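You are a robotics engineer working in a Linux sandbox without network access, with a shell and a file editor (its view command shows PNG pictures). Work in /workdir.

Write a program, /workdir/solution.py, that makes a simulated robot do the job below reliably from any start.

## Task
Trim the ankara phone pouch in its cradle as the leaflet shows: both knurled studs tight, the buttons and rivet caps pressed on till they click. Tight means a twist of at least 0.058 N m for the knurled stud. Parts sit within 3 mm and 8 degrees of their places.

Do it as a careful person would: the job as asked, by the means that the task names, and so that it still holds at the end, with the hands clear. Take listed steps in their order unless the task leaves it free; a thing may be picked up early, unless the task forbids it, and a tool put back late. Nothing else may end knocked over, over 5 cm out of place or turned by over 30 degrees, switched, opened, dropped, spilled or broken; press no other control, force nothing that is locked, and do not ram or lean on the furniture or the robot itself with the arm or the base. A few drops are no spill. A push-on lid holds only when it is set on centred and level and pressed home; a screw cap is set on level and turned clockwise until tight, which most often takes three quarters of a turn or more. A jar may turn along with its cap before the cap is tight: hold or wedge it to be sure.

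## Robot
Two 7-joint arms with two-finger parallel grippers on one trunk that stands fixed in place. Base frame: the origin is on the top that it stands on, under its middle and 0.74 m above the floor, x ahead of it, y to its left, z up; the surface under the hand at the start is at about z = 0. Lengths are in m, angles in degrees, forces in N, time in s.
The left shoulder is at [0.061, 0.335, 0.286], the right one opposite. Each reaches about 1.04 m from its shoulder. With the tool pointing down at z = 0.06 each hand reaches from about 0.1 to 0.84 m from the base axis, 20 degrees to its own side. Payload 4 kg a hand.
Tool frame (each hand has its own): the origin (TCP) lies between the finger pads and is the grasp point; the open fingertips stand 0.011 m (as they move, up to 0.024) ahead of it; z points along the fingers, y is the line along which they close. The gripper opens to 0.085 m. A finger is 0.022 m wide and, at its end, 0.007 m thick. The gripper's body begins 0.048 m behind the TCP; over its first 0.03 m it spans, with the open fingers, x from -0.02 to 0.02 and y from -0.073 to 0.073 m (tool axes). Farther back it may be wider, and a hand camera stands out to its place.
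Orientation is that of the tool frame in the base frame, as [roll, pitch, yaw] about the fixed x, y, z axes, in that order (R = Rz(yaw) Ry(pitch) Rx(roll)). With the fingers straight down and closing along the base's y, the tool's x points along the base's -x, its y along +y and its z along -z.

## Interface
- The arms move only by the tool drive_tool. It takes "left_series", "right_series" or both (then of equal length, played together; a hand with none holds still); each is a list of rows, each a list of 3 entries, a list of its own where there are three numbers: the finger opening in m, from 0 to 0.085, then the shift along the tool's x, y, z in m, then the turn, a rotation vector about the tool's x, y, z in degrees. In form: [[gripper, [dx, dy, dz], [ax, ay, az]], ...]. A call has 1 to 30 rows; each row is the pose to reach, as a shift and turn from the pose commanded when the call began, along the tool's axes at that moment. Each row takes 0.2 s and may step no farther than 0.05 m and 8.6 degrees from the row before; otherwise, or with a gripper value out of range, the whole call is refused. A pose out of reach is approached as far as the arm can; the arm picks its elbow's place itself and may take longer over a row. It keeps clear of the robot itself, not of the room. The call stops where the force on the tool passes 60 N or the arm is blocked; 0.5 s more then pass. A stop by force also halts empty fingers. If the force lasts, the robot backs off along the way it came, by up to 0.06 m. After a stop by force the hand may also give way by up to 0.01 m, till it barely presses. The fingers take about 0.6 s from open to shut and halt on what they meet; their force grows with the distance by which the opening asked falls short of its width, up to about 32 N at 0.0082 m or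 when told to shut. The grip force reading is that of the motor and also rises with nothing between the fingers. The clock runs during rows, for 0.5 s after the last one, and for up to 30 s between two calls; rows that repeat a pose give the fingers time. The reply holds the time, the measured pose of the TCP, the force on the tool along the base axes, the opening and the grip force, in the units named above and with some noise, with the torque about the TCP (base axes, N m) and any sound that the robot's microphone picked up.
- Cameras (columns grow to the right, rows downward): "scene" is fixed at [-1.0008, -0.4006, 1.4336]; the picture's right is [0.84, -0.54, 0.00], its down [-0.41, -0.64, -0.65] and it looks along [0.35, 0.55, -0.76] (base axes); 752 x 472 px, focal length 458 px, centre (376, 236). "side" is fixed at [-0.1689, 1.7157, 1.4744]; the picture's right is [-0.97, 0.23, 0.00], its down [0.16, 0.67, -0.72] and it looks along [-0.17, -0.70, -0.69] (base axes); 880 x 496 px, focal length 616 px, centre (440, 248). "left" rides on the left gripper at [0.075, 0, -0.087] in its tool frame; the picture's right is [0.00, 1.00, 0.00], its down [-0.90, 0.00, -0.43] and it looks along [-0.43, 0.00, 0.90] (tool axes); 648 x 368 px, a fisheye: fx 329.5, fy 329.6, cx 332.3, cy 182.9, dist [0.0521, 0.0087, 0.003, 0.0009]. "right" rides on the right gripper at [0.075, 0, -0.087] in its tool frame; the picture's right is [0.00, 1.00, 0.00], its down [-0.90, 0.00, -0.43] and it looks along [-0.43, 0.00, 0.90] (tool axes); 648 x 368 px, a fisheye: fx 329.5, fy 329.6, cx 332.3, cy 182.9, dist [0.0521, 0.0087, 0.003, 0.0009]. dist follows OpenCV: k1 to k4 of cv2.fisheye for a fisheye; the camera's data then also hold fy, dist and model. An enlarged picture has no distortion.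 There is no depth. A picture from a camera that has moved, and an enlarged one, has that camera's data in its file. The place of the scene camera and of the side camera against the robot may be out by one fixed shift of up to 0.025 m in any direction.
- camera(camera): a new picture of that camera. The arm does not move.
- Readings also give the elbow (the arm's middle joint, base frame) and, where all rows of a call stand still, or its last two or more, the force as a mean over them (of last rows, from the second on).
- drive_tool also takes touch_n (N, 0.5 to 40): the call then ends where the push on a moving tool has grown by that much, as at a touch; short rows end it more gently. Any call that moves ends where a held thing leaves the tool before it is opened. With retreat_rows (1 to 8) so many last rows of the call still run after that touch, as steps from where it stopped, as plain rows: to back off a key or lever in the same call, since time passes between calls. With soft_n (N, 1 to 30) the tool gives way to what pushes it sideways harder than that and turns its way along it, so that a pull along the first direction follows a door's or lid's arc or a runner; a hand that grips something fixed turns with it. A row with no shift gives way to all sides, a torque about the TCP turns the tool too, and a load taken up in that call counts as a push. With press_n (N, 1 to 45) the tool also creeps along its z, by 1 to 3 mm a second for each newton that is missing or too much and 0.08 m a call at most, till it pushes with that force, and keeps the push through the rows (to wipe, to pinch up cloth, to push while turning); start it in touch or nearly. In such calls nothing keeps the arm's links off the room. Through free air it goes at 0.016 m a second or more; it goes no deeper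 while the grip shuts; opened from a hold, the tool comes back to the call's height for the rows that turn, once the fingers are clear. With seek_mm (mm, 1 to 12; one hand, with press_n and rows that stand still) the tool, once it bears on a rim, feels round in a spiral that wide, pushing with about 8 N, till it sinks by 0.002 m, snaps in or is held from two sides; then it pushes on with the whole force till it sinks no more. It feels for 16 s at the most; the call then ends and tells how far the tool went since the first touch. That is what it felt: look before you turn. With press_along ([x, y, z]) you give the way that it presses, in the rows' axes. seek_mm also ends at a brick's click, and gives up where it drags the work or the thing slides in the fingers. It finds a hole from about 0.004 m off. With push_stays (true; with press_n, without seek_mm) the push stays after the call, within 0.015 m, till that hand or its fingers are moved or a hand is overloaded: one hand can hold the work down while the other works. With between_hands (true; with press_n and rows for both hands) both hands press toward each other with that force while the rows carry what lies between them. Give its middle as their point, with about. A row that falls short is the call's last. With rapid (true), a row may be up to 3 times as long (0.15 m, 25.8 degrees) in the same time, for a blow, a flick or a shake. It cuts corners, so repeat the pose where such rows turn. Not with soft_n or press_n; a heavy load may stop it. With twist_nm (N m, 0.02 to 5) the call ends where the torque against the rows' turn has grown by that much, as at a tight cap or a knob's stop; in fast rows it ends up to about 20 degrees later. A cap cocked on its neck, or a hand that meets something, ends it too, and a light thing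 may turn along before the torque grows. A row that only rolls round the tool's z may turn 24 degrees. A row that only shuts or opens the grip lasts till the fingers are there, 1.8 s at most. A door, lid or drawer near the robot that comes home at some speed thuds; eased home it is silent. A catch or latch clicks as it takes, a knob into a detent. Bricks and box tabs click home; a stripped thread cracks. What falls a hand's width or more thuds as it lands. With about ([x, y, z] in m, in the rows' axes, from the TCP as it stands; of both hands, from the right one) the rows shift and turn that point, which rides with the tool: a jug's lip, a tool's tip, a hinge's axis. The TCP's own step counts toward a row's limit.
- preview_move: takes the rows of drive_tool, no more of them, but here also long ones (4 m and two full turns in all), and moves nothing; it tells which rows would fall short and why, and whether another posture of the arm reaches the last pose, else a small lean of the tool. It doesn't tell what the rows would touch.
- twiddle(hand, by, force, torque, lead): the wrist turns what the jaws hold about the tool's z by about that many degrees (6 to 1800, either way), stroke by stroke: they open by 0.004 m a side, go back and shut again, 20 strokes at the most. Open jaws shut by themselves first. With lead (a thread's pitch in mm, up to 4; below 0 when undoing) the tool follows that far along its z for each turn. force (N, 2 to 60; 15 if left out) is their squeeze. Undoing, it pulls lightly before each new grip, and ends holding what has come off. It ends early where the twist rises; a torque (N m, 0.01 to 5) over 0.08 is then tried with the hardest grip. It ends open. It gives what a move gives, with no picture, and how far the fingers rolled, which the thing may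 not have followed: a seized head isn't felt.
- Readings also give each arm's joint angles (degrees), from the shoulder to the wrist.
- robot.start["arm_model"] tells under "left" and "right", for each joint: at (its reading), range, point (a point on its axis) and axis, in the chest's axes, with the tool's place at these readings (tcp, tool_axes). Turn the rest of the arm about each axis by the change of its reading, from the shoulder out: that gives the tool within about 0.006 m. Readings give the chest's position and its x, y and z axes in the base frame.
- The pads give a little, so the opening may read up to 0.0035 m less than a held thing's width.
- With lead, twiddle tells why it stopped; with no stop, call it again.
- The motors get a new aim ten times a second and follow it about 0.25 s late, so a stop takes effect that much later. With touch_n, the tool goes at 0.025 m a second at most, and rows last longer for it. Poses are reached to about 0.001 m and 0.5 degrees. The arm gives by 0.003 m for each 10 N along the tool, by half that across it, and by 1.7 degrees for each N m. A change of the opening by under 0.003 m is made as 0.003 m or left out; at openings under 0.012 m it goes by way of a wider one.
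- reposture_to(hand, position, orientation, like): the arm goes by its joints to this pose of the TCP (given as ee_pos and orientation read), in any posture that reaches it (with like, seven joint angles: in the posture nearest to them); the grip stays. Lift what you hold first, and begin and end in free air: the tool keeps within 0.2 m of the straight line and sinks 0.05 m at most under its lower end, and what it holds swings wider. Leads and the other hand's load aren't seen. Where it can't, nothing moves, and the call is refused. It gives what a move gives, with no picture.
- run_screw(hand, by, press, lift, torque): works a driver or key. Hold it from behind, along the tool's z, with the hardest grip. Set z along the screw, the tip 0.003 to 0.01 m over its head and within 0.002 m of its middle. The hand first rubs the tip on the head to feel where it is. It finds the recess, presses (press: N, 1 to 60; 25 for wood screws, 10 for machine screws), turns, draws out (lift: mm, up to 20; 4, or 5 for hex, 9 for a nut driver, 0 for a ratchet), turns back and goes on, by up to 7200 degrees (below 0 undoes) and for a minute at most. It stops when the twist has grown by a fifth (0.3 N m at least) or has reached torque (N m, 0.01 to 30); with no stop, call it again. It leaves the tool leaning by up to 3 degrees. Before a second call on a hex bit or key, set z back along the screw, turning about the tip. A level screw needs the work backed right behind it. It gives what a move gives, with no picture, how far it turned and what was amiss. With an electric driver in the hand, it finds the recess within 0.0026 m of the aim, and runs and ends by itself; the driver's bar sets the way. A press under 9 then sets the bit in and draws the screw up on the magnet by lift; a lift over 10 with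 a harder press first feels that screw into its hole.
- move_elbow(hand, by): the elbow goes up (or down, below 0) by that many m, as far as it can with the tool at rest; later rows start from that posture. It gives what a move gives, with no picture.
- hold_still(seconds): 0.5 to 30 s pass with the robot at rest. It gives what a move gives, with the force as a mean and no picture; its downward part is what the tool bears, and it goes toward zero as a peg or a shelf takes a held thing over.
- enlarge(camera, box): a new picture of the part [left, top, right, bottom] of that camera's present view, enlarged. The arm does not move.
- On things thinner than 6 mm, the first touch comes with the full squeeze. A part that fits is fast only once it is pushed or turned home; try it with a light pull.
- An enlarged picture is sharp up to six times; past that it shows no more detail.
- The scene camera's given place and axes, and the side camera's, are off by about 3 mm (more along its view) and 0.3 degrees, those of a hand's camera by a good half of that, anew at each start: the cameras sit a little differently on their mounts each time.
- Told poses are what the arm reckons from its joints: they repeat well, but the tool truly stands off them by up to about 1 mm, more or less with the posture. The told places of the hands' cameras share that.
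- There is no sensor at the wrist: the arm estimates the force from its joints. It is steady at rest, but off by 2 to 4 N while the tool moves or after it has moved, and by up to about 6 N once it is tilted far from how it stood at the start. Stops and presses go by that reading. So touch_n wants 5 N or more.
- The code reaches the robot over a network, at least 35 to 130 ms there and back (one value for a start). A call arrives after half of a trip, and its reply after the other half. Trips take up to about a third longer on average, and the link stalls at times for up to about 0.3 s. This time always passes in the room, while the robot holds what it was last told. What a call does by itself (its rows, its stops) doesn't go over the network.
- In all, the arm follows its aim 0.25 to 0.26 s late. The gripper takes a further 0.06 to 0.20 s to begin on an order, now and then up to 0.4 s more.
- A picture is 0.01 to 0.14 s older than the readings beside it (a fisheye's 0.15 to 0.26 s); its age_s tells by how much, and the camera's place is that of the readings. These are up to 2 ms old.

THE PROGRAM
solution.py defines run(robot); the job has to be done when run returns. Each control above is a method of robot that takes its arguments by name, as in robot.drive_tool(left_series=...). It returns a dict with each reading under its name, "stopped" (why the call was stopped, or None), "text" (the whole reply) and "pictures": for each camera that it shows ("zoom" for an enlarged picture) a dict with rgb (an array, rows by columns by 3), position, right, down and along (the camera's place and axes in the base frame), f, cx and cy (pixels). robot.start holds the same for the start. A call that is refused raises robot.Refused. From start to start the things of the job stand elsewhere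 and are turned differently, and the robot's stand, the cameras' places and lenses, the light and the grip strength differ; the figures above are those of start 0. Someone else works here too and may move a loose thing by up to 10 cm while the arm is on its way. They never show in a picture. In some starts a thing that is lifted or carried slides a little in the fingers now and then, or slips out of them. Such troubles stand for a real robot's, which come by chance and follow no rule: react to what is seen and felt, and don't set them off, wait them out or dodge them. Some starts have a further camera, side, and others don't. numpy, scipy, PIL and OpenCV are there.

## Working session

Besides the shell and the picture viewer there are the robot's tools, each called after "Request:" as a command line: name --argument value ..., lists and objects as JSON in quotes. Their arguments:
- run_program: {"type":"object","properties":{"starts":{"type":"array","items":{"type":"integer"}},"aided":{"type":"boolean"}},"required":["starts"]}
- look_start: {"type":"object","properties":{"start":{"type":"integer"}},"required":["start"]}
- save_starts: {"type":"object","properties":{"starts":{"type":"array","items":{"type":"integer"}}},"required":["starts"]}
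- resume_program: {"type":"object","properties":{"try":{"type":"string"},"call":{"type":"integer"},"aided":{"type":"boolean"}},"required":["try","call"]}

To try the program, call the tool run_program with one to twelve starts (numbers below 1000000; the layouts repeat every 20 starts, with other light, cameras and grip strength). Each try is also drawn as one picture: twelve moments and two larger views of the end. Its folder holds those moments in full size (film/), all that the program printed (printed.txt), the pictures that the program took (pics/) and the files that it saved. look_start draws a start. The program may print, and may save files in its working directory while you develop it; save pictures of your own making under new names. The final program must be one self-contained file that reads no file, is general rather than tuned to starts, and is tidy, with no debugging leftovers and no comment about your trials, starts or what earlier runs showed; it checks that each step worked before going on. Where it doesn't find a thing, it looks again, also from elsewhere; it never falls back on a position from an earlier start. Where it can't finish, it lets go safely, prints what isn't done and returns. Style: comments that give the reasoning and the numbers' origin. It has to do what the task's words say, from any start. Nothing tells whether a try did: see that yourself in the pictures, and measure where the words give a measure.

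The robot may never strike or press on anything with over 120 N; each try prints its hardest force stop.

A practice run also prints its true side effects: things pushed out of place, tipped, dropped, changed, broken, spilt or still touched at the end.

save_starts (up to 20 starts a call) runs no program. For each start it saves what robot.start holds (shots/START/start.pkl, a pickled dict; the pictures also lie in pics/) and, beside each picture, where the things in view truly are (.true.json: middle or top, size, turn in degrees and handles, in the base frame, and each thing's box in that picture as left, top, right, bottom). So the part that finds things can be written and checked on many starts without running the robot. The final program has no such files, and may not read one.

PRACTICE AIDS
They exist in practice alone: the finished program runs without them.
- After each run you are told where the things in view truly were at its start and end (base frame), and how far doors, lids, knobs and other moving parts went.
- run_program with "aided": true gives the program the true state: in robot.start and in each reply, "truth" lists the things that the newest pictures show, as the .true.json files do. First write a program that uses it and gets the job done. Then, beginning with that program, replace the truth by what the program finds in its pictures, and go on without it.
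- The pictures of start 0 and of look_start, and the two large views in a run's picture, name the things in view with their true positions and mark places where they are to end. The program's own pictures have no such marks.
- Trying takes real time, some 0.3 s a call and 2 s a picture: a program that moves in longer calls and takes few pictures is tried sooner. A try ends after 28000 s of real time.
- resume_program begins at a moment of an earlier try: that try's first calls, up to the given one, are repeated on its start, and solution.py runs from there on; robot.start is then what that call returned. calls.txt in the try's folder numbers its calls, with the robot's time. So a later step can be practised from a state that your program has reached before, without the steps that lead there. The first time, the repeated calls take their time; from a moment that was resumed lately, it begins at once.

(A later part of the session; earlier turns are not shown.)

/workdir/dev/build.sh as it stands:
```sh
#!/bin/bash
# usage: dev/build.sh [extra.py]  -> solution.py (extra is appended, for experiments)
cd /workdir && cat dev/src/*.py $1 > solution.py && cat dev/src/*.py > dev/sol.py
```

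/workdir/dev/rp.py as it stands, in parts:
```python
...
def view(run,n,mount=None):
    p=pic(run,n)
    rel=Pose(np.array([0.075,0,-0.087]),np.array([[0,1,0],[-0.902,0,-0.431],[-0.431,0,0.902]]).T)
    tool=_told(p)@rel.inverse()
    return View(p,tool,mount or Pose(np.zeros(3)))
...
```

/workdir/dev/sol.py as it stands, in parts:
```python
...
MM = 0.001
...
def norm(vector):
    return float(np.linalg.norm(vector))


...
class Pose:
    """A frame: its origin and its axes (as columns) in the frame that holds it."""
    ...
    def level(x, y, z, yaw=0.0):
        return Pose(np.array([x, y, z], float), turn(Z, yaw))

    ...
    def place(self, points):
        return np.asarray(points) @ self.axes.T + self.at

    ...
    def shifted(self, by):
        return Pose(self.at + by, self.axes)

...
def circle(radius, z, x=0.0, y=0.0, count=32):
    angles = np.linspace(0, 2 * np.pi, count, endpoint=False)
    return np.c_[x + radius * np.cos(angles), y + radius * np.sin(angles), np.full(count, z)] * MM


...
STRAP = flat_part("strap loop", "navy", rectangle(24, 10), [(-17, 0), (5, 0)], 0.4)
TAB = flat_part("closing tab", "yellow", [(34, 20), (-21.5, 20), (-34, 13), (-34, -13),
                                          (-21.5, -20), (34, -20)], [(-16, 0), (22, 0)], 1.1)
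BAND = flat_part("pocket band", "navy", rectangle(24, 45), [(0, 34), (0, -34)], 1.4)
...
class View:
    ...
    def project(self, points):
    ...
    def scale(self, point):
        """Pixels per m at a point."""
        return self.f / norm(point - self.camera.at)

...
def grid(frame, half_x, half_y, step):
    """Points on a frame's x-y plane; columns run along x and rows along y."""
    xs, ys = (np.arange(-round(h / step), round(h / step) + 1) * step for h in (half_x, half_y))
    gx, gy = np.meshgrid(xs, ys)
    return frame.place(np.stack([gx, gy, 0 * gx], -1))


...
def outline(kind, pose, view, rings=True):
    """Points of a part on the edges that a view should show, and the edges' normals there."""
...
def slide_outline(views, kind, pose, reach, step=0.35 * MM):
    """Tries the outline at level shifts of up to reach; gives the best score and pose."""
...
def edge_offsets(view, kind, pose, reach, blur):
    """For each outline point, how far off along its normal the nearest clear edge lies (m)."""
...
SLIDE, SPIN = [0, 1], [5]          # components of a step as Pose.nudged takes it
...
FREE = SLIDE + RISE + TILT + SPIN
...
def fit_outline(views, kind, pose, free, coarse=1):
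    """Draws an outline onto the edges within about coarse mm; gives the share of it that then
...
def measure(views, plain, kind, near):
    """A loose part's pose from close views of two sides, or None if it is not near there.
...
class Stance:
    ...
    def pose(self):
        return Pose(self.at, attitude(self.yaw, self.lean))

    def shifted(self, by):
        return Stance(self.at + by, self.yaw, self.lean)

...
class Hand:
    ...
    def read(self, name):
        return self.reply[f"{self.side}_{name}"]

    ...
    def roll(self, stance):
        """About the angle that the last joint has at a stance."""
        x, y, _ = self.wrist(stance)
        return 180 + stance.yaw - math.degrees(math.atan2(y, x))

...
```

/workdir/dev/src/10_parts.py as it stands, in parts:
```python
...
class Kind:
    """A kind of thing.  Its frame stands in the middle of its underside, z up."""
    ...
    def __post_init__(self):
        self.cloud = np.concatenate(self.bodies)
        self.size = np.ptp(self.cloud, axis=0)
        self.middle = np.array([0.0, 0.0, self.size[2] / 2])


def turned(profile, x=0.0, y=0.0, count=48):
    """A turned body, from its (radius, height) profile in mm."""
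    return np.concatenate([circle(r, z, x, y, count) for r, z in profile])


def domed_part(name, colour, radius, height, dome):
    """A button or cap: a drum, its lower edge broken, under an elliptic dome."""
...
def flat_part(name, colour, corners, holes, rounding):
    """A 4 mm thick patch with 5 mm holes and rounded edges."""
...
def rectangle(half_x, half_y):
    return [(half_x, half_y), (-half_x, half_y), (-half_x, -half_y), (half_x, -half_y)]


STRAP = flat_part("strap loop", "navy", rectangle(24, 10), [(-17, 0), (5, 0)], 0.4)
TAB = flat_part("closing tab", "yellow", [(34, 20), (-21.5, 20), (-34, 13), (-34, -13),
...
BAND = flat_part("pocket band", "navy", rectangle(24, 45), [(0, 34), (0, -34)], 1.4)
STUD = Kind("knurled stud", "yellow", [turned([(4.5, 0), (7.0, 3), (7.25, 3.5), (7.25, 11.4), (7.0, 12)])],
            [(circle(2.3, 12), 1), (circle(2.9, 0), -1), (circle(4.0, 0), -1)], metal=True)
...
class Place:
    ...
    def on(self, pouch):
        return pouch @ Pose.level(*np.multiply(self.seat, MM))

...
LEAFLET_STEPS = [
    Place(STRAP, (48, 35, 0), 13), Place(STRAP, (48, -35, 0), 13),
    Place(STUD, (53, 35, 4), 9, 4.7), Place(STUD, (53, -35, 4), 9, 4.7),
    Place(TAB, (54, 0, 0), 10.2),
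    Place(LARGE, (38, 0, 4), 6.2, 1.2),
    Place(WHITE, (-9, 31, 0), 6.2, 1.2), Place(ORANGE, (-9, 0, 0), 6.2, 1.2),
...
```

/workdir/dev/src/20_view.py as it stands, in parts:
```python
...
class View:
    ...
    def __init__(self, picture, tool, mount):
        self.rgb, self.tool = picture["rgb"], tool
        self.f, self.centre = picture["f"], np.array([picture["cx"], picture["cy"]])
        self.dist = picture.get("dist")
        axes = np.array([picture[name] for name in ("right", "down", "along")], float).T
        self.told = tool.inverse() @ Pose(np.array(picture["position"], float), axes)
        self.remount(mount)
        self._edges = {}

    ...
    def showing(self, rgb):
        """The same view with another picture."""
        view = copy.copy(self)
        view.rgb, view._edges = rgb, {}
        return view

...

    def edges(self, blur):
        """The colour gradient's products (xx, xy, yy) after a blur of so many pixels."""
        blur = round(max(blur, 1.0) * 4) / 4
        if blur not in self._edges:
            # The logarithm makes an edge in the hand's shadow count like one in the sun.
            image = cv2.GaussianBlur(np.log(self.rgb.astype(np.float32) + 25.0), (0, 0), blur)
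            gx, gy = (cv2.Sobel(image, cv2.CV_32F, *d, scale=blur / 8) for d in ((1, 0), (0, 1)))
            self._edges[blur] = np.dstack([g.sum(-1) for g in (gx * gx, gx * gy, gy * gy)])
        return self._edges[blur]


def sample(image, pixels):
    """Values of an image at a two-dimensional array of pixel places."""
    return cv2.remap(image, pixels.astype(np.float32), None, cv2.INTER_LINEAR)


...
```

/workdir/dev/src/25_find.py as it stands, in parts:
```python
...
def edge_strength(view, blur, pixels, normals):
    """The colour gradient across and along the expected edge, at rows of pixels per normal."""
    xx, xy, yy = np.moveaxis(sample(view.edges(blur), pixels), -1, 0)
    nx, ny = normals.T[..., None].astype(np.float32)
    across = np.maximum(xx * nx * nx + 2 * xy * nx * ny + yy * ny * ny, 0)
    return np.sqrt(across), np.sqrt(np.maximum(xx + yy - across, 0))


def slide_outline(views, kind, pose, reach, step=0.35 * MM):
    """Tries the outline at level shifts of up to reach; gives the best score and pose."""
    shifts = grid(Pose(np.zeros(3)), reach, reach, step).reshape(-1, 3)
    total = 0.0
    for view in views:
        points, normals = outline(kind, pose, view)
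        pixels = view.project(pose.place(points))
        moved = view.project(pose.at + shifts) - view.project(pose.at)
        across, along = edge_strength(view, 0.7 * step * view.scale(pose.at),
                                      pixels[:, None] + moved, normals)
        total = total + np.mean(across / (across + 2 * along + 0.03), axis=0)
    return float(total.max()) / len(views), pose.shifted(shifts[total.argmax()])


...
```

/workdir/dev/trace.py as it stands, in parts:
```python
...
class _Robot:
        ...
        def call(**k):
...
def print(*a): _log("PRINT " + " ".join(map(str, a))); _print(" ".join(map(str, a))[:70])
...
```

```bash
cd /workdir && grep -an "fit  pocket" runs/014_start4/trace.txt; awk '/fit  pocket/{f=1} f' runs/014_start4/trace.txt | head -90 | cut -c1-210
```

```text
248: 450   975 > fit  pocket0
289: 533  1094 > fit  pocket0
319: 617  1185 > fit  pocket0
330: 669  1242 > fit  pocket0
341: 711  1291 > fit  pocket0
352: 768  1348 > fit  pocket0
363: 820  1404 > fit  pocket0
375: 863  1452 > fit  pocket0
 450   975 > fit  pocket0
 450   975  > inspect  pocket [328.0, 390.5, 21.0]
 456   984   measure [V,V] [V,V] pocket [328.0, 390.5, 21.0] -> P(328.0,387.0,17.0 y90.0 t0.0)  TRUE [326, 388, 19] y-90.0 t0 q=0.27,0.19
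 456   984  inspect  -> P(328.0,387.0,17.0 y90.0 t0.0)
 457   984  plan  pocket0 P(328.0,387.0,17.0 y90.0 t0.0) -> Plan(7.9 left S(332.0,387.0,38.0 y-180 l-12) S(253.8,257.4,48.1 y-179 l-12) a0)
 457   984  > grip  Plan(7.9 left S(332.0,387.0,38.0 y-180 l-12) S(253.8,257.4,48.1 y-179 l-12) a0) pocket P(328.0,387.0,17.0 y90.0 t0.0)
 459   989   refit  L pocket P(328.0,387.0,17.0 y90.0 t0.0) 0.0045 -> P(328.4,387.2,17.0 y90.0 t0.0)  TRUE [326, 388, 19] y-90.0 t0 q=0.67
 461   991   settle 1 calls, left [-0.5, 0.0, 0.1]
 464   994   hold L -> None gap 48.0 F 23 W [1.1, 2.6, 0.6] held [0.0, -0.0, 19.3]
 465   994   refit  L pocket P(328.4,387.0,17.0 y90.0 t0.0) 0.002 -> P(328.4,386.4,17.0 y89.9 t0.0)  TRUE [326, 387, 19] y-90.0 t1 q=0.65
 466   996  > set_down  L pocket0 S(253.8,257.4,48.1 y-179 l-12)
 467   999   hold L -> None gap 48.0 F 24 W [-0.2, 1.1, -0.1] held [-0.0, 0.6, 19.3]
 468   999   locate True P(252.5,197.6,26.2 y-89.5 t0.0)
 469   999   refit  L pocket P(248.8,255.4,41.9 y90.8 t0.1) 0.0025 -> P(248.6,255.4,41.9 y90.7 t0.1)  TRUE [247, 256, 44] y-89.0 t1 q=0.50
 471  1003   hold L -> None gap 48.0 F 24 W [-0.1, 1.5, 0.9] held [-0.2, 0.7, 19.4]
 471  1003   on_pins pocket0 0.003467 -> False
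 472  1012   drive_tool {'press_n': 12, 'press_along': [0.20791169081775931, 0.0, 0.9781476007338056], 'seek_mm': 3} z=[0.2527, 0.2586, 0.0503] F=[-0.6, -0.5, -0.4] heard=None rolled=None stop=stopped in row 5 
 473  1013   on_pins pocket0 0.00673 -> False
 474  1014   hold L -> None gap 48.0 F 24 W [-1.5, 2.4, -1.4] held [-0.2, 0.7, 19.4]
 475  1014   locate True P(249.0,199.5,26.6 y-90.0 t0.0)
 476  1014   refit  L pocket P(248.7,257.9,40.0 y90.0 t0.5) 0.0025 -> P(249.2,257.9,40.0 y90.2 t0.5)  TRUE [247, 259, 42] y-90.0 t1 q=0.40
 480  1018   settle 3 calls, left [-0.1, 0.7, 0.1]
 481  1021   hold L -> None gap 48.0 F 24 W [-1.2, 2.4, 0.8] held [0.3, 0.7, 19.3]
 481  1021   on_pins pocket0 0.00271 -> False
 482  1038   drive_tool {'press_n': 12, 'press_along': [0.2079116908177593, 0.0, 0.9781476007338055], 'seek_mm': 3} z=[0.2485, 0.2573, 0.0502] F=[2.7, 6.4, 5.5] heard=None rolled=None stop=None
 483  1039   on_pins pocket0 0.003602 -> False
 484  1040   hold L -> None gap 48.0 F 24 W [-1.0, 3.1, -1.0] held [0.3, 0.7, 19.3]
 485  1040   locate True P(243.7,198.7,26.6 y-88.6 t0.0)
 486  1040   refit  L pocket P(241.1,256.3,40.1 y91.8 t0.6) 0.0025 -> P(240.7,256.0,40.1 y91.6 t0.6)  TRUE [239, 257, 43] y-88.0 t1 q=0.49
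 488  1044   hold L -> None gap 48.0 F 24 W [-1.5, 2.3, 0.5] held [-0.1, 0.9, 19.3]
 488  1044   on_pins pocket0 0.002586 -> False
 489  1051   drive_tool {'press_n': 12, 'press_along': [0.20791169081775937, 0.0, 0.9781476007338058], 'seek_mm': 3} z=[0.2463, 0.2601, 0.0503] F=[0.9, 0.3, -0.2] heard=None rolled=None stop=stopped in row 5 (l
 490  1052   on_pins pocket0 0.006382 -> False
 491  1053  !! set_down Trouble: the pocket band does not go onto its pin
 491  1053 !! fit Trouble: the pocket band does not go onto its pin
 491  1053 PRINT Mishap: the pocket band does not go onto its pin
 491  1053 > free_hands 
 493  1054  > lay_down  L S(359.8,201.1,68.5 y-185 l-12)
 502  1072 > survey 
 533  1094   loose pocket (352,202)  TRUE [355, 203, 11] y-94.0 t0
 533  1094   loose rivet (289,464) (341,466) (212,358) (212,412) (211,466)  TRUE [344, 467, 21] y-89.0 t0 [289, 466, 21] y-89.0 t0
 533  1094 > fit  pocket0
 533  1094  > inspect  pocket [242.3, 256.7, 28.6]
 538  1105   measure [V,V] [V,V] pocket [242.3, 256.7, 28.6] -> None  TRUE [355, 203, 11] y-94.0 t0
 538  1105  > inspect  pocket [351.7, 201.7, 21.0]
 543  1110   measure [V,V] [V,V] pocket [351.7, 201.7, 21.0] -> P(356.3,201.8,9.0 y85.6 t0.0)  TRUE [355, 203, 11] y-94.0 t0 q=0.55,0.40
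 543  1110  inspect  -> P(356.3,201.8,9.0 y85.6 t0.0)
 545  1116  plan  pocket0 P(356.3,201.8,9.0 y85.6 t0.0) -> Plan(4.5 right S(356.3,201.8,31.6 y-184 l0) S(242.3,256.7,49.2 y-179 l0) a0)
 545  1116  > grip  Plan(4.5 right S(356.3,201.8,31.6 y-184 l0) S(242.3,256.7,49.2 y-179 l0) a0) pocket P(356.3,201.8,9.0 y85.6 t0.0)
 547  1121   refit  R pocket P(356.3,201.8,9.0 y85.6 t0.0) 0.0045 -> P(356.8,204.2,9.0 y85.9 t0.0)  TRUE [355, 203, 11] y-94.0 t0 q=0.64
 554  1130   hold R -> None gap 48.0 F 23 W [0.6, -0.5, 2.3] held [0.0, 0.0, 19.6]
 555  1130   refit  R pocket P(356.8,204.9,9.0 y85.9 t0.0) 0.002 -> P(355.7,205.3,9.0 y86.3 t0.0)  TRUE [355, 204, 11] y-94.0 t0 q=0.55
 556  1131  > set_down  R pocket0 S(242.3,256.7,49.2 y-179 l0)
 557  1134   hold R -> None gap 48.0 F 24 W [1.0, -0.3, 1.3] held [-1.1, -0.4, 19.6]
 558  1134   locate True P(241.1,203.2,26.5 y-89.0 t0.0)
 559  1134   refit  R pocket P(241.4,256.4,41.8 y91.9 t0.4) 0.0025 -> P(241.2,256.2,41.8 y92.0 t0.4)  TRUE [241, 255, 44] y-88.0 t0 q=0.58
 563  1138   settle 3 calls, left [0.5, -0.1, 0.2]
 564  1142   hold R -> None gap 48.0 F 24 W [-0.7, -0.9, 1.4] held [-1.2, -0.2, 19.6]
 564  1142   on_pins pocket0 0.0007481 -> True
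 564  1142   on_pins pocket0 0.0007481 -> True
 566  1144  > fasten  pocket0 R
 569  1147    locate True P(241.2,203.1,26.8 y-88.8 t0.0)
 570  1147   height_on_pins  R pocket0 -> 0.003758  TRUE [240, 260, 29] y-89.0 t0 q=0.39
 570  1147   on_pins pocket0 0.003758 -> False
 570  1147  !! fasten Trouble: the pocket band is not on its pin
 570  1147 !! fit Trouble: the pocket band is not on its pin
 570  1147 PRINT Mishap: the pocket band is not on its pin
 570  1147 > free_hands 
 571  1152 > survey 
 617  1185   loose pocket (238,272)  TRUE [240, 260, 29] y-89.0 t0
 617  1185   loose rivet (289,464) (345,466) (214,356) (213,410) (186,244)  TRUE [344, 467, 21] y-89.0 t0 [289, 466, 21] y-89.0 t0
 617  1185 > fit  pocket0
 617  1185  > inspect  pocket [240.1, 261.0, 28.8]
 622  1200   measure [V,V] [V,V] pocket [240.1, 261.0, 28.8] -> None  TRUE [240, 260, 29] y-89.0 t0 cpu1.6 q=0.38,0.22
 622  1200  > inspect  pocket [238.2, 272.1, 21.0]
 627  1209   measure [V,V] [V,V] pocket [238.2, 272.1, 21.0] -> None  TRUE [240, 260, 29] y-89.0 t0 cpu1.6 q=0.38,0.27
 627  1209 !! fit Trouble: no loose pocket band is to be seen
 627  1209 PRINT Mishap: no loose pocket band is to be seen
 627  1209 > free_hands 
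 628  1214 > survey 
 669  1242   loose pocket (238,272)  TRUE [240, 260, 29] y-89.0 t0
 669  1242   loose rivet (289,464) (345,464) (213,358) (213,412) (211,466)  TRUE [344, 467, 21] y-89.0 t0 [289, 466, 21] y-89.0 t0
 669  1242 > fit  pocket0
 669  1242  > inspect  pocket [240.1, 261.0, 28.8]
 674  1254   measure [V,V] [V,V] pocket [240.1, 261.0, 28.8] -> None  TRUE [240, 260, 29] y-89.0 t0 q=0.38,0.25
 674  1254  > inspect  pocket [238.2, 272.1, 21.0]
 679  1264   measure [V,V] [V,V] pocket [238.2, 272.1, 21.0] -> None  TRUE [240, 260, 29] y-89.0 t0 cpu1.5 q=0.29,0.20
 679  1264 !! fit Trouble: no loose pocket band is to be seen
 679  1264 PRINT Mishap: no loose pocket band is to be seen
 679  1264 > free_hands 
```

View /workdir/runs/014_start4/film.png

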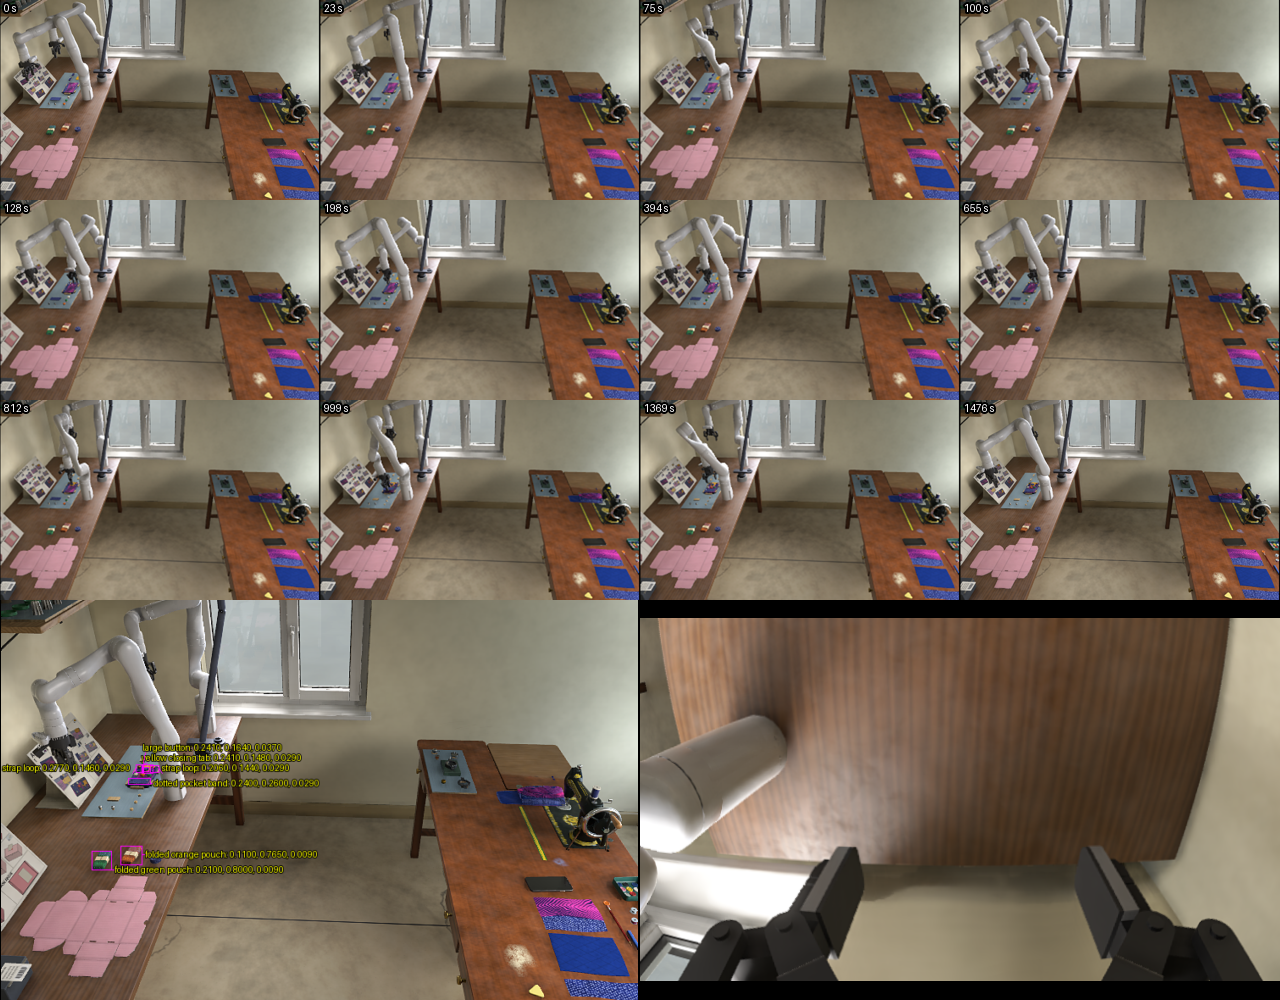

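```bash
cd /workdir && cat dev/mont.py; sed -n '565,572p;617,628p' runs/014_start4/calls.txt | cut -c1-160; ls runs/014_start4/pics | grep -c png; ls runs/014_start4/pics | tail -5; cat dev/rp.py
```

```text
import sys,glob
from PIL import Image, ImageDraw
def mont(files,out,cols=3,size=None,rot=180):
    ims=[Image.open(f).convert('RGB').rotate(rot) for f in files]
    if size: ims=[i.resize((size,int(i.height*size/i.width)),Image.LANCZOS) for i in ims]
    w=max(i.width for i in ims);h=max(i.height for i in ims)
    W=Image.new('RGB',(w*cols,h*((len(ims)+cols-1)//cols)))
    for k,(i,f) in enumerate(zip(ims,files)):
        ImageDraw.Draw(i).text((4,4),f.split('/')[-1],fill=(255,255,0))
        W.paste(i,((k%cols)*w,(k//cols)*h))
    W.save(out)
if __name__=='__main__':
    run=sys.argv[1]; cols=int(sys.argv[2]); size=int(sys.argv[3])
    d=glob.glob(f'runs/{run}*')[0]
    files=[sorted(glob.glob(f'{d}/pics/{int(n):03d}_*.png'))[0] for n in sys.argv[4:]]
    mont(files,'view/a.png',cols,size)
565 1142.9 s drive_tool
566 1144.3 s drive_tool
567 1144.3 s preview_move
568 1147.3 s drive_tool
569 1147.4 s enlarge
570 1147.7 s enlarge
571 1151.9 s drive_tool
572 1151.9 s preview_move
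617 1185.3 s enlarge
618 1195.2 s preview_move
619 1198.6 s drive_tool
620 1198.7 s enlarge
621 1200.4 s drive_tool
622 1200.5 s enlarge
623 1203.0 s preview_move
624 1206.9 s drive_tool
625 1207.0 s enlarge
626 1208.7 s drive_tool
627 1208.8 s enlarge
628 1214.2 s drive_tool
308
917_zoom.png
920_zoom.json
920_zoom.png
922_zoom.json
922_zoom.png
"""Views from a run's saved pictures."""
import sys,glob,json,os,pickle;sys.path.insert(0,'/workdir/dev')
import numpy as np, cv2, ds
from sol import *
from PIL import Image
_s=pickle.load(open('/workdir/shots/0/start.pkl','rb'))
def _told(p): return Pose(np.array(p['position'],float),np.array([p[n] for n in ('right','down','along')],float).T)
KN={'strap loop':STRAP,'tab':TAB,'band':BAND,'stud':STUD,'large':LARGE,'white':WHITE,'orange cov':ORANGE,'green cov':GREEN,'rivet':CAP}
def pic(run,n):
    f=[f for f in glob.glob(f'/workdir/runs/{run}/pics/{n:03d}_*.png') if 'scene' not in f and 'side' not in f][0]
    p=json.load(open(f[:-4]+'.json'));p['rgb']=np.array(Image.open(f).convert('RGB'));return p
def numbers(run): return sorted({int(os.path.basename(f)[:3]) for f in glob.glob(f'/workdir/runs/{run}/pics/*.png')})
def view(run,n,mount=None):
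    p=pic(run,n)
    rel=Pose(np.array([0.075,0,-0.087]),np.array([[0,1,0],[-0.902,0,-0.431],[-0.431,0,0.902]]).T)
    tool=_told(p)@rel.inverse()
    return View(p,tool,mount or Pose(np.zeros(3)))
def truth0(k):
    T={}
    for f in glob.glob(f'/workdir/shots/{k%20}/pics/*.true.json'):
        d=json.load(open(f))
        for t in (d if isinstance(d,list) else d['things']): T[(t['name'],tuple(t['centre']))]=t
    return list(T.values())
```

```bash
cd /workdir && cat > dev/pn.py <<'E'
"""Maps call numbers to picture numbers: python3 dev/pn.py RUN call.."""
import sys,glob,os
def table(run):
    d=glob.glob(f'/workdir/runs/{run}*')[0]
    calls=[int(l.split()[0]) for l in open(d+'/calls.txt') if l.split() and l.split()[-1] in('enlarge','camera')]
    pics=sorted({int(os.path.basename(f).split('_')[0]) for f in glob.glob(d+'/pics/*.png')})
    pics=[p for p in pics if p>0]
    return d,calls,pics
if __name__=='__main__':
    d,calls,pics=table(sys.argv[1]); assert len(calls)==len(pics),(len(calls),len(pics))
    m=dict(zip(calls,pics)); print(*[m[max(c for c in calls if c<=int(a))] for a in sys.argv[2:]])
E
python3 dev/pn.py 014_start4 469 559 570 620 622 627 && python3 dev/mont.py 014_start4 3 440 $(python3 dev/pn.py 014_start4 469 559 570 620 622 627)
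```

```text
511 603 614 665 667 672
```

View /workdir/view/a.png

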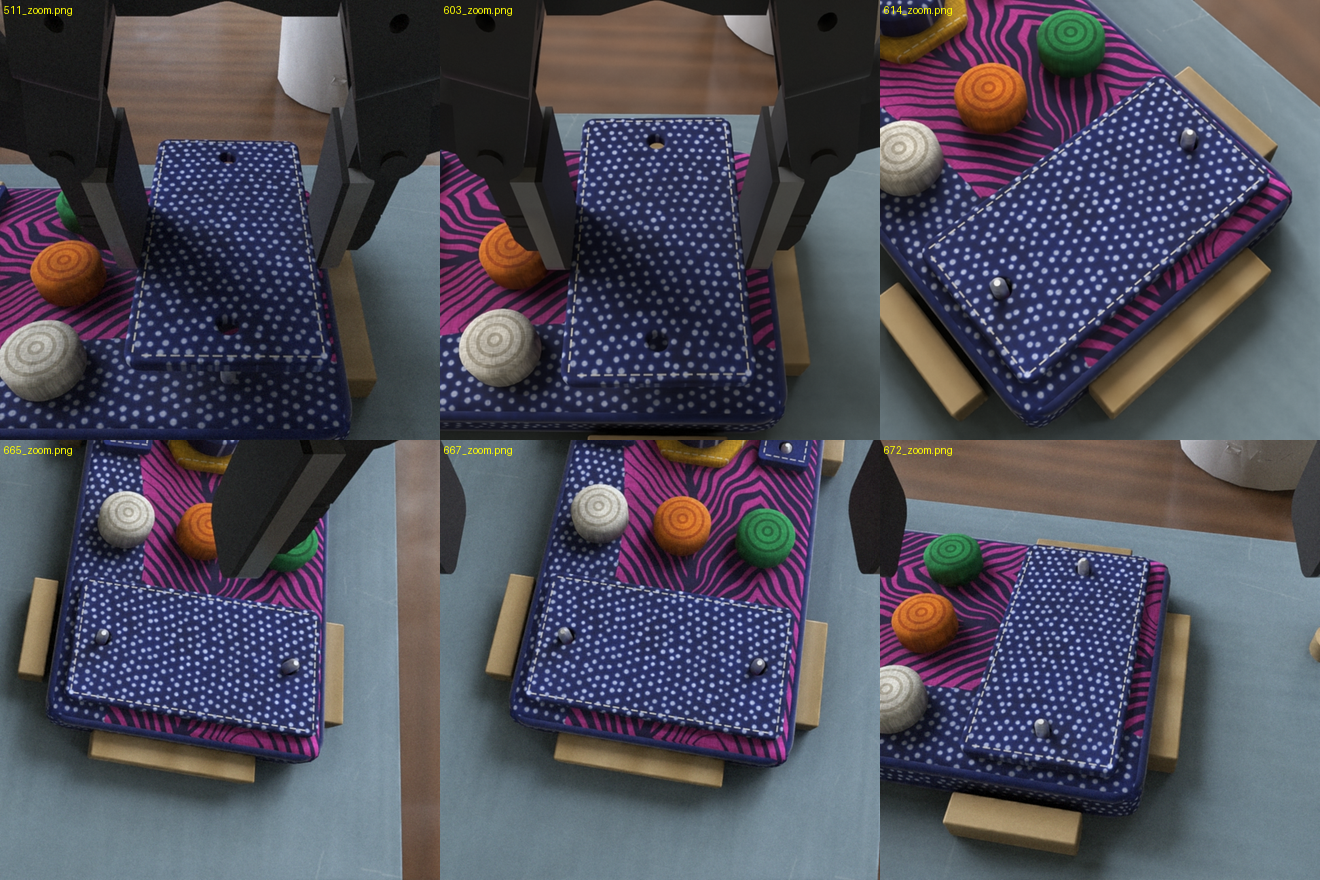

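```bash
cd /workdir && dev/build.sh && cat > /tmp/t3.py <<'E'
import sys; sys.path.insert(0,'/workdir/dev')
from rp import *
import pn
d,calls,pics=pn.table('014_start4'); m=dict(zip(calls,pics))
def at(c): return m[max(x for x in calls if x<=c)]
tr=open(d+'/trace.txt',errors='ignore').read().splitlines()
import re
out=[]
for l in tr:
    g=re.match(r'\s*(\d+)\s+\d+\s+refit  [LR] (\w+) .*-> P\(([-\d.]+),([-\d.]+),([-\d.]+) y([-\d.]+) t0.0',l)
    if g and g[2] in('pocket','strap','closing') and '0.0045' in l:
        kind={'pocket':BAND,'strap':STRAP,'closing':TAB}[g[2]]
        v=view('014_start4',at(int(g[1])))
        p=Pose.level(*(float(g[i])*MM for i in(3,4,5)),float(g[6]))
        s,p=slide_outline([v],kind,p,3*MM); s,p=fit_outline([v],kind,p,SLIDE+SPIN); s,p=fit_outline([v],kind,p,FREE)
        print(g[2],s,p.tilt)
        pts=grid(p@Pose.level(0,0,4*MM,90*(kind is BAND)),0.048,0.027,0.1*MM)
        rgb=cv2.remap(v.rgb,v.project(pts).astype(np.float32),None,cv2.INTER_CUBIC)
        hx,hy=(kind.size[:2]/2/MM)[::(-1 if kind is BAND else 1)]
        g=rgb[...,0].astype(float)
        py=g[:,480-int(hx*7):480+int(hx*7)].mean(1); px=g[270-int(hy*6):270+int(hy*6)].mean(0)
        f=(lambda a:a.argmax()) if kind is not TAB else (lambda a:a.argmin())
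        print('  inset y',[ (f(py[int(270+s*hy*10)::-s][8:45])+8)/10 for s in(1,-1)],' inset x',[ (f(px[int(480+s*hx*10)::-s][8:45])+8)/10 for s in(1,-1)])
        out.append(rgb)
Image.fromarray(np.vstack([np.hstack(out[0:4:2]),np.hstack(out[3:5])])).resize((1440,812)).save('view/a.png')
E
python3 /tmp/t3.py
```

```text
strap 0.9302325581395349 1.1278053613477574
  inset y [np.float64(2.1), np.float64(2.2)]  inset x [np.float64(2.1), np.float64(2.3)]
strap 0.9302325581395349 1.1078659175297012
  inset y [np.float64(2.1), np.float64(2.1)]  inset x [np.float64(2.1), np.float64(2.4)]
closing 0.8895348837209303 0.2105207133010487
  inset y [np.float64(0.8), np.float64(1.5)]  inset x [np.float64(2.5), np.float64(0.8)]
pocket 0.6627906976744186 0.30269526386344814
  inset y [np.float64(2.2), np.float64(2.2)]  inset x [np.float64(1.4), np.float64(2.3)]
pocket 0.6802325581395349 0.5162379533281597
  inset y [np.float64(2.2), np.float64(2.3)]  inset x [np.float64(1.2), np.float64(3.5)]
```

View /workdir/view/a.png

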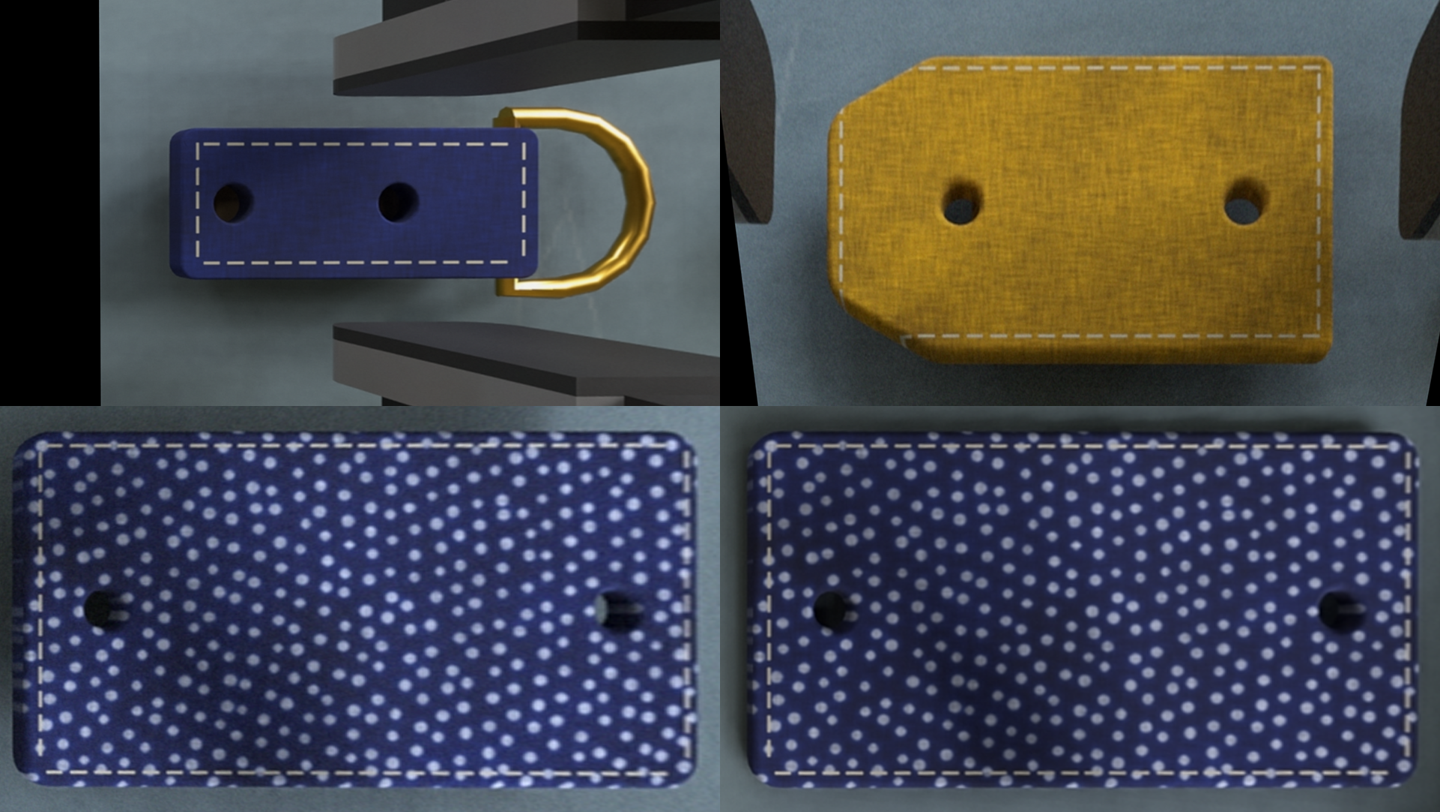

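```bash
cd /workdir && python3 - <<'E'
import re
p='dev/src/10_parts.py'; s=open(p).read()
s=s.replace('''STRAP = flat_part(''','''def seam(half_x, half_y):
    """Points along a rectangle on a flat part's top, given in mm."""
    corners = np.array(rectangle(half_x, half_y))
    sides = [np.linspace(a, b, round(norm(b - a) / 4) + 2)[1:-1]
             for a, b in zip(corners, np.roll(corners, -1, 0))]
    return np.insert(np.concatenate(sides), 2, 4, axis=1) * MM


STRAP = flat_part(''',1)
s=s.replace('''STUD = Kind(''','''# The band's edge hardly shows on the pouch's stripe of the same cloth, but its stitches do.
BAND.rings += [(seam(24 - inset, 45 - inset), 1) for inset in (1.9, 2.5)]
STUD = Kind(''',1)
open(p,'w').write(s)
E
dev/build.sh && cat > /tmp/t4.py <<'E'
import sys; sys.path.insert(0,'/workdir/dev')
from rp import *
import pn
d,calls,pics=pn.table('014_start4'); m=dict(zip(calls,pics))
def at(c): return m[max(x for x in calls if x<=c)]
for rings in (BAND.rings[:2],BAND.rings):
    BAND.rings=rings
    for c in (570,620,622,625,627,672,674):
        v=view('014_start4',at(c))
        target=Pose.level(.2412,.2031,.0268,-88.8)@Pose.level(-.058,0,0)
        tries=[slide_outline([v],BAND,target.shifted(r*MM*Z),0.35*MM) for r in np.arange(-1,10.7,.5)]
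        b=int(np.argmax([t[0] for t in tries]))
        s2,p2=slide_outline([v],BAND,target,3*MM); q,p2=fit_outline([v],BAND,p2,SLIDE+SPIN); q2,p3=fit_outline([v],BAND,p2,FREE)
        print(c,'rise',-1+.5*b,'score %.2f'%tries[b][0],'| slide %.2f share %.2f %.2f'%(s2,q,q2),np.round((p2.at-target.at)*1000,1),'%.1f'%p3.tilt,np.round((p3.at-target.at)*1000,1))
    vs=[view('014_start4',at(c)) for c in (620,622)]
    p=measure(vs,vs,BAND,np.array([.2401,.261,.0288])); print(p and (p.at,p.yaw,p.tilt))
E
python3 /tmp/t4.py
```

```text
570 rise 5.0 score 0.46 | slide 0.51 share 0.48 0.56 [-1.3 -1.4  0. ] 1.1 [-1.3 -1.4  0.2]
620 rise 0.0 score 0.43 | slide 0.48 share 0.33 0.49 [ 1.1 -2.9  0. ] 1.9 [ 0.9 -3.4 -1.3]
622 rise 4.0 score 0.43 | slide 0.46 share 0.33 0.46 [ 1.6 -2.4  0. ] 2.2 [ 1.6 -2.4 -0.7]
625 rise 1.5 score 0.38 | slide 0.43 share 0.36 0.48 [-0.8 -2.7  0. ] 0.8 [-0.9 -2.8  0.2]
627 rise -0.5 score 0.40 | slide 0.42 share 0.38 0.51 [ 1. -3.  0.] 0.2 [ 2.  -2.9  0.8]
672 rise 1.0 score 0.43 | slide 0.48 share 0.36 0.42 [ 1.1 -3.2  0. ] 2.2 [ 0.9 -3.5 -1.5]
674 rise 4.0 score 0.43 | slide 0.47 share 0.37 0.39 [ 1.5 -2.3  0. ] 2.0 [ 1.5 -2.7 -0.6]
None
570 rise 3.5 score 0.46 | slide 0.50 share 0.48 0.52 [-1.4 -1.4  0. ] 0.8 [-1.4 -1.4 -0.1]
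620 rise 0.0 score 0.43 | slide 0.47 share 0.34 0.33 [ 1.2 -2.4  0. ] 1.0 [ 1.2 -2.1  0.7]
622 rise 7.0 score 0.44 | slide 0.46 share 0.39 0.44 [ 1.7 -2.2  0. ] 1.9 [ 1.6 -2.4 -0.5]
625 rise 1.0 score 0.36 | slide 0.44 share 0.41 0.42 [-0.8 -2.6  0. ] 1.0 [-0.1 -2.8  1.1]
627 rise 0.5 score 0.38 | slide 0.43 share 0.40 0.46 [-0.3 -3.   0. ] 1.4 [ 0.5 -2.9  0.5]
672 rise 0.0 score 0.43 | slide 0.47 share 0.30 0.34 [ 1.1 -2.7  0. ] 1.2 [ 1.1 -2.6 -0. ]
674 rise 5.0 score 0.45 | slide 0.46 share 0.35 0.45 [ 1.6 -2.2  0. ] 2.1 [ 1.6 -2.1 -0.3]
None
```

```bash
cd /workdir && cat > /tmp/t5.py <<'E'
import sys; sys.path.insert(0,'/workdir/dev')
from rp import *
import pn
d,calls,pics=pn.table('014_start4'); m=dict(zip(calls,pics))
def at(c): return m[max(x for x in calls if x<=c)]
out=[]
for c in (570,622):
    v=view('014_start4',at(c))
    target=Pose.level(.2412,.2031,.0268,-88.8)@Pose.level(-.058,0,0)
    s2,p2=max([slide_outline([v],BAND,target@Pose.level(0,0,0,a),5*MM) for a in(-1.5,-.75,0,.75,1.5)],key=lambda t:t[0]); q,p2=fit_outline([v],BAND,p2,SLIDE+SPIN); q2,p3=fit_outline([v],BAND,p2,FREE)
    print(s2,q,q2,v.scale(p3.at)/1000,v.rgb.shape,np.round((p2.at-target.at)*1000,1),p2.yaw)
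    im=np.ascontiguousarray(v.rgb.copy())
    pts,nr,off,n=edge_offsets(v,BAND,p2,0.6*MM,0.1*MM)
    for x in v.project(p2.place(outline(BAND,p2,v)[0])): cv2.circle(im,tuple(int(a) for a in x.round()),1,(255,0,0),-1)
    for x,o in zip(v.project(p2.place(pts)),off):
        if abs(o)<.3*MM: cv2.circle(im,tuple(int(a) for a in x.round()),1,(0,255,0),-1)
    out.append(cv2.resize(im,(760,760)))
Image.fromarray(np.hstack(out)).save('view/a.png')
E
python3 /tmp/t5.py
```

```text
0.49596747756004333 0.48013245033112584 0.5165562913907285 5.237850723573674 (648, 648, 3) [-1.4 -1.4  0. ] -89.06246354154568
0.4646570086479187 0.3741721854304636 0.4370860927152318 4.108686709991182 (648, 648, 3) [ 1.7 -2.2  0. ] -89.19184612631248
```

View /workdir/view/a.png

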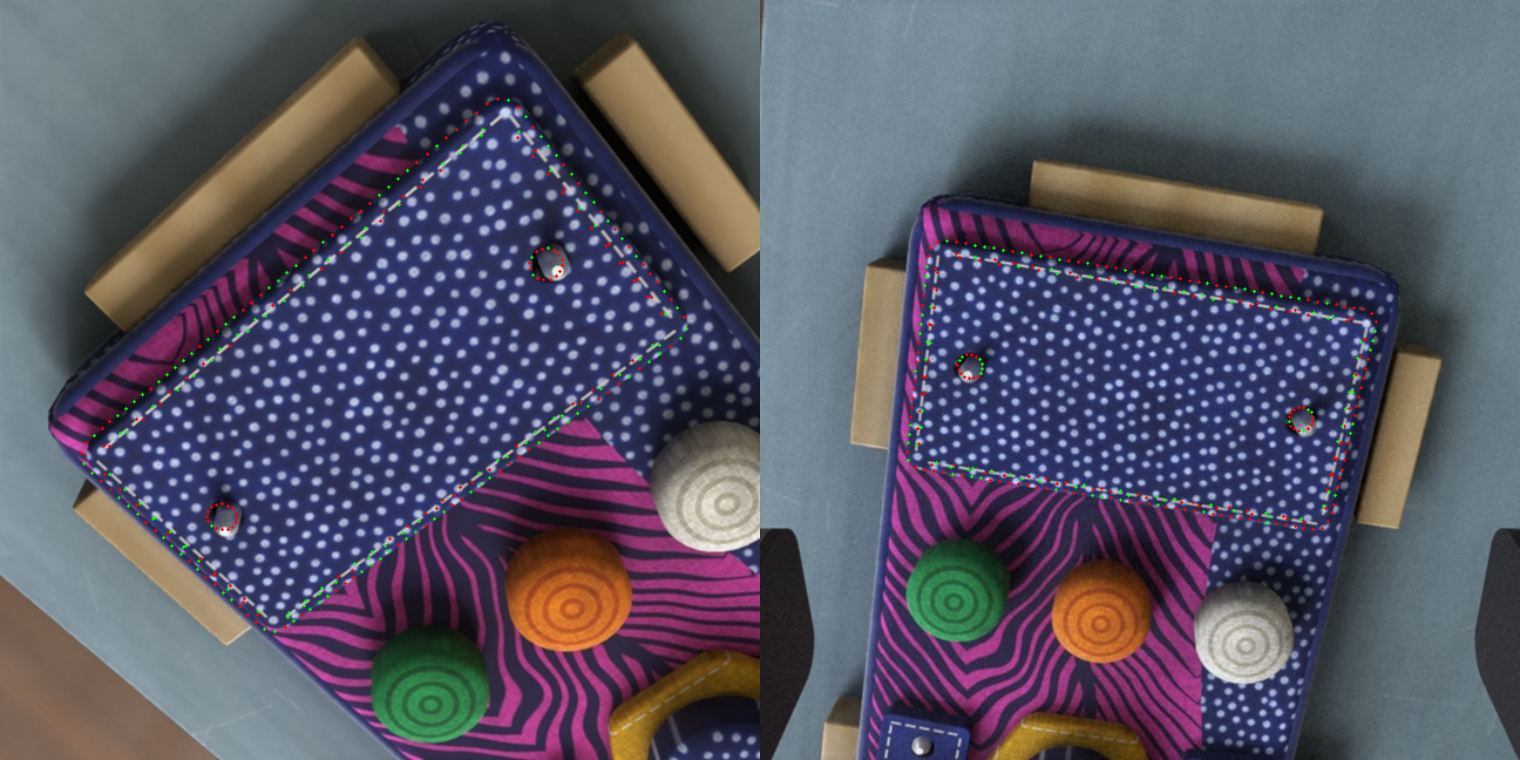

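```bash
cd /workdir && python3 - <<'E'
p='dev/src/10_parts.py'; s=open(p).read()
a=s.index('def seam('); b=s.index('STRAP = flat_part(')
s=s[:a]+s[b:]
a=s.index("# The band's edge hardly"); b=s.index('STUD = Kind(')
s=s[:a]+s[b:]
s=s.replace('''        self.middle = np.array([0.0, 0.0, self.size[2] / 2])
''','''        self.middle = np.array([0.0, 0.0, self.size[2] / 2])

    def seam(self, inset):
        """Points 1 mm apart on a rectangle that lies so far inside the top's edge."""
        corners = np.array(rectangle(*(self.size[:2] / 2 - inset)))
        points = np.concatenate([np.linspace(a, b, round(norm(b - a) / MM), endpoint=False)
                                 for a, b in zip(corners, np.roll(corners, -1, 0))])
        return np.insert(points, 2, self.size[2], axis=1)
''')
open(p,'w').write(s)

p='dev/src/20_view.py'; s=open(p).read()
s=s.replace("self._edges = {}","self._cache = {}").replace("view.rgb, view._edges = rgb, {}","view.rgb, view._cache = rgb, {}")
a=s.index('    def edges(')
s=s[:a]+'''    def filtered(self, blur):
        """After a blur of so many pixels: the colour gradient's products (xx, xy, yy), and the
        lightness.  The logarithm makes what is in the hand's shadow count as in the sun."""
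        blur = round(max(blur, 1.0) * 4) / 4
        if blur not in self._cache:
            image = cv2.GaussianBlur(np.log(self.rgb.astype(np.float32) + 25.0), (0, 0), blur)
            gx, gy = (cv2.Sobel(image, cv2.CV_32F, *d, scale=blur / 8) for d in ((1, 0), (0, 1)))
            self._cache[blur] = (np.dstack([g.sum(-1) for g in (gx * gx, gx * gy, gy * gy)]),
                                 image.mean(-1))
        return self._cache[blur]
'''
open(p,'w').write(s)

p='dev/src/25_find.py'; s=open(p).read()
s=s.replace("sample(view.edges(blur), pixels)","sample(view.filtered(blur)[0], pixels)")
s=s.replace('''def slide_outline(''','''def stitching(view, kind, pose, blur=1.0, moved=np.zeros((1, 2))):
    """How much lighter a flat part's seam, 2.2 mm inside its edge, is than the cloth on both
    sides of it, for each shift in pixels.  The band's edge hardly shows on the pouch's stripe
    of the same cloth, but its seam does."""
    seam, *beside = (sample(view.filtered(blur)[1],
                            view.project(pose.place(kind.seam(inset * MM)))[:, None] + moved).mean(0)
                     for inset in (2.2, 1.3, 3.1))
    return seam - np.maximum(*beside)


def slide_outline(''')
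s=s.replace('''        across, along = edge_strength(view, 0.7 * step * view.scale(pose.at),
                                      pixels[:, None] + moved, normals)
        total = total + np.mean(across / (across + 2 * along + 0.03), axis=0)
''','''        blur = 0.7 * step * view.scale(pose.at)
        across, along = edge_strength(view, blur, pixels[:, None] + moved, normals)
        total = total + np.mean(across / (across + 2 * along + 0.03), axis=0)
        if kind.flat:
            total = total + stitching(view, kind, pose, blur, moved)
''')
open(p,'w').write(s)
E
dev/build.sh && cat > /tmp/t6.py <<'E'
import sys,re; sys.path.insert(0,'/workdir/dev')
from rp import *
import pn
for run in ('014_start4','014_start15'):
  d,calls,pics=pn.table(run); m=dict(zip(calls,pics))
  def at(c): return m[max(x for x in calls if x<=c)]
  last=None
  for l in open(d+'/trace.txt',errors='ignore').read().splitlines():
    g=re.search(r'locate True P\(([-\d.]+),([-\d.]+),([-\d.]+) y([-\d.]+)',l)
    if g: last=Pose.level(*(float(g[i])*MM for i in(1,2,3)),float(g[4]))
    g=re.match(r'\s*(\d+)\s+\d+\s+refit  [LR] (\w+) .*-> P\(([-\d.]+),([-\d.]+),([-\d.]+) y([-\d.]+) t',l)
    h=re.match(r'\s*(\d+)\s+\d+\s+height_on_pins  [LR] ([a-z]+)(-?\d+)',l)
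    K={'pocket':BAND,'strap':STRAP,'closing':TAB}
    if g and g[2] in K: kind=K[g[2]]; c=int(g[1]); p=Pose.level(*(float(g[i])*MM for i in(3,4,5)),float(g[6]))
    elif h and h[2] in K: kind=K[h[2]]; c=int(h[1]); p=[q for q in LEAFLET_STEPS if q.kind is kind and q.seat[1]==int(h[3])][0].on(last)
    else: continue
    v=view(run,at(c))
    s,p1=max([slide_outline([v],kind,p@Pose.level(0,0,0,a),4*MM) for a in np.arange(-3,3.1,.75)],key=lambda t:t[0])
    q,p2=fit_outline([v],kind,p1,SLIDE+SPIN)
    sh=grid(Pose(np.zeros(3)),1.2*MM,1.2*MM,.15*MM).reshape(-1,3)
    def best(pp,yaws):
        r=[(stitching(v,kind,pp@Pose.level(0,0,0,a),1.0,v.project(pp.at+sh)-v.project(pp.at)),a) for a in yaws]
        x,a=max(r,key=lambda t:t[0].max()); return x.max(),np.round(sh[x.argmax()][:2]*1000,2),a
    b=best(p2,np.arange(-1,1.1,.25))
    off=[best(p2.shifted(np.array(o)*MM),np.arange(-3,3.1,.75))[0] for o in((0,0,6),(0,0,10),(4,0,0),(0,4,0),(3,3,0))]
    print(run[-3:],c,kind.name[:5],'seat' if h else 'refit','share %.2f st@slide %.2f st@fit %.2f best %.2f'%(q,stitching(v,kind,p1)[0],stitching(v,kind,p2)[0],b[0]),b[1],b[2],'wrong',np.round(off,2))
E
python3 /tmp/t6.py
```

```text
Traceback (most recent call last):
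  File "/tmp/t6.py", line 18, in <module>
    s,p1=max([slide_outline([v],kind,p@Pose.level(0,0,0,a),4*MM) for a in np.arange(-3,3.1,.75)],key=lambda t:t[0])
              ~~~~~~~~~~~~~^^^^^^^^^^^^^^^^^^^^^^^^^^^^^^^^^^^^^
  File "/workdir/dev/sol.py", line 409, in slide_outline
    shifts = grid(Pose(np.zeros(3)), reach, reach, step).reshape(-1, 3)
             ^^^^
NameError: name 'grid' is not defined
```

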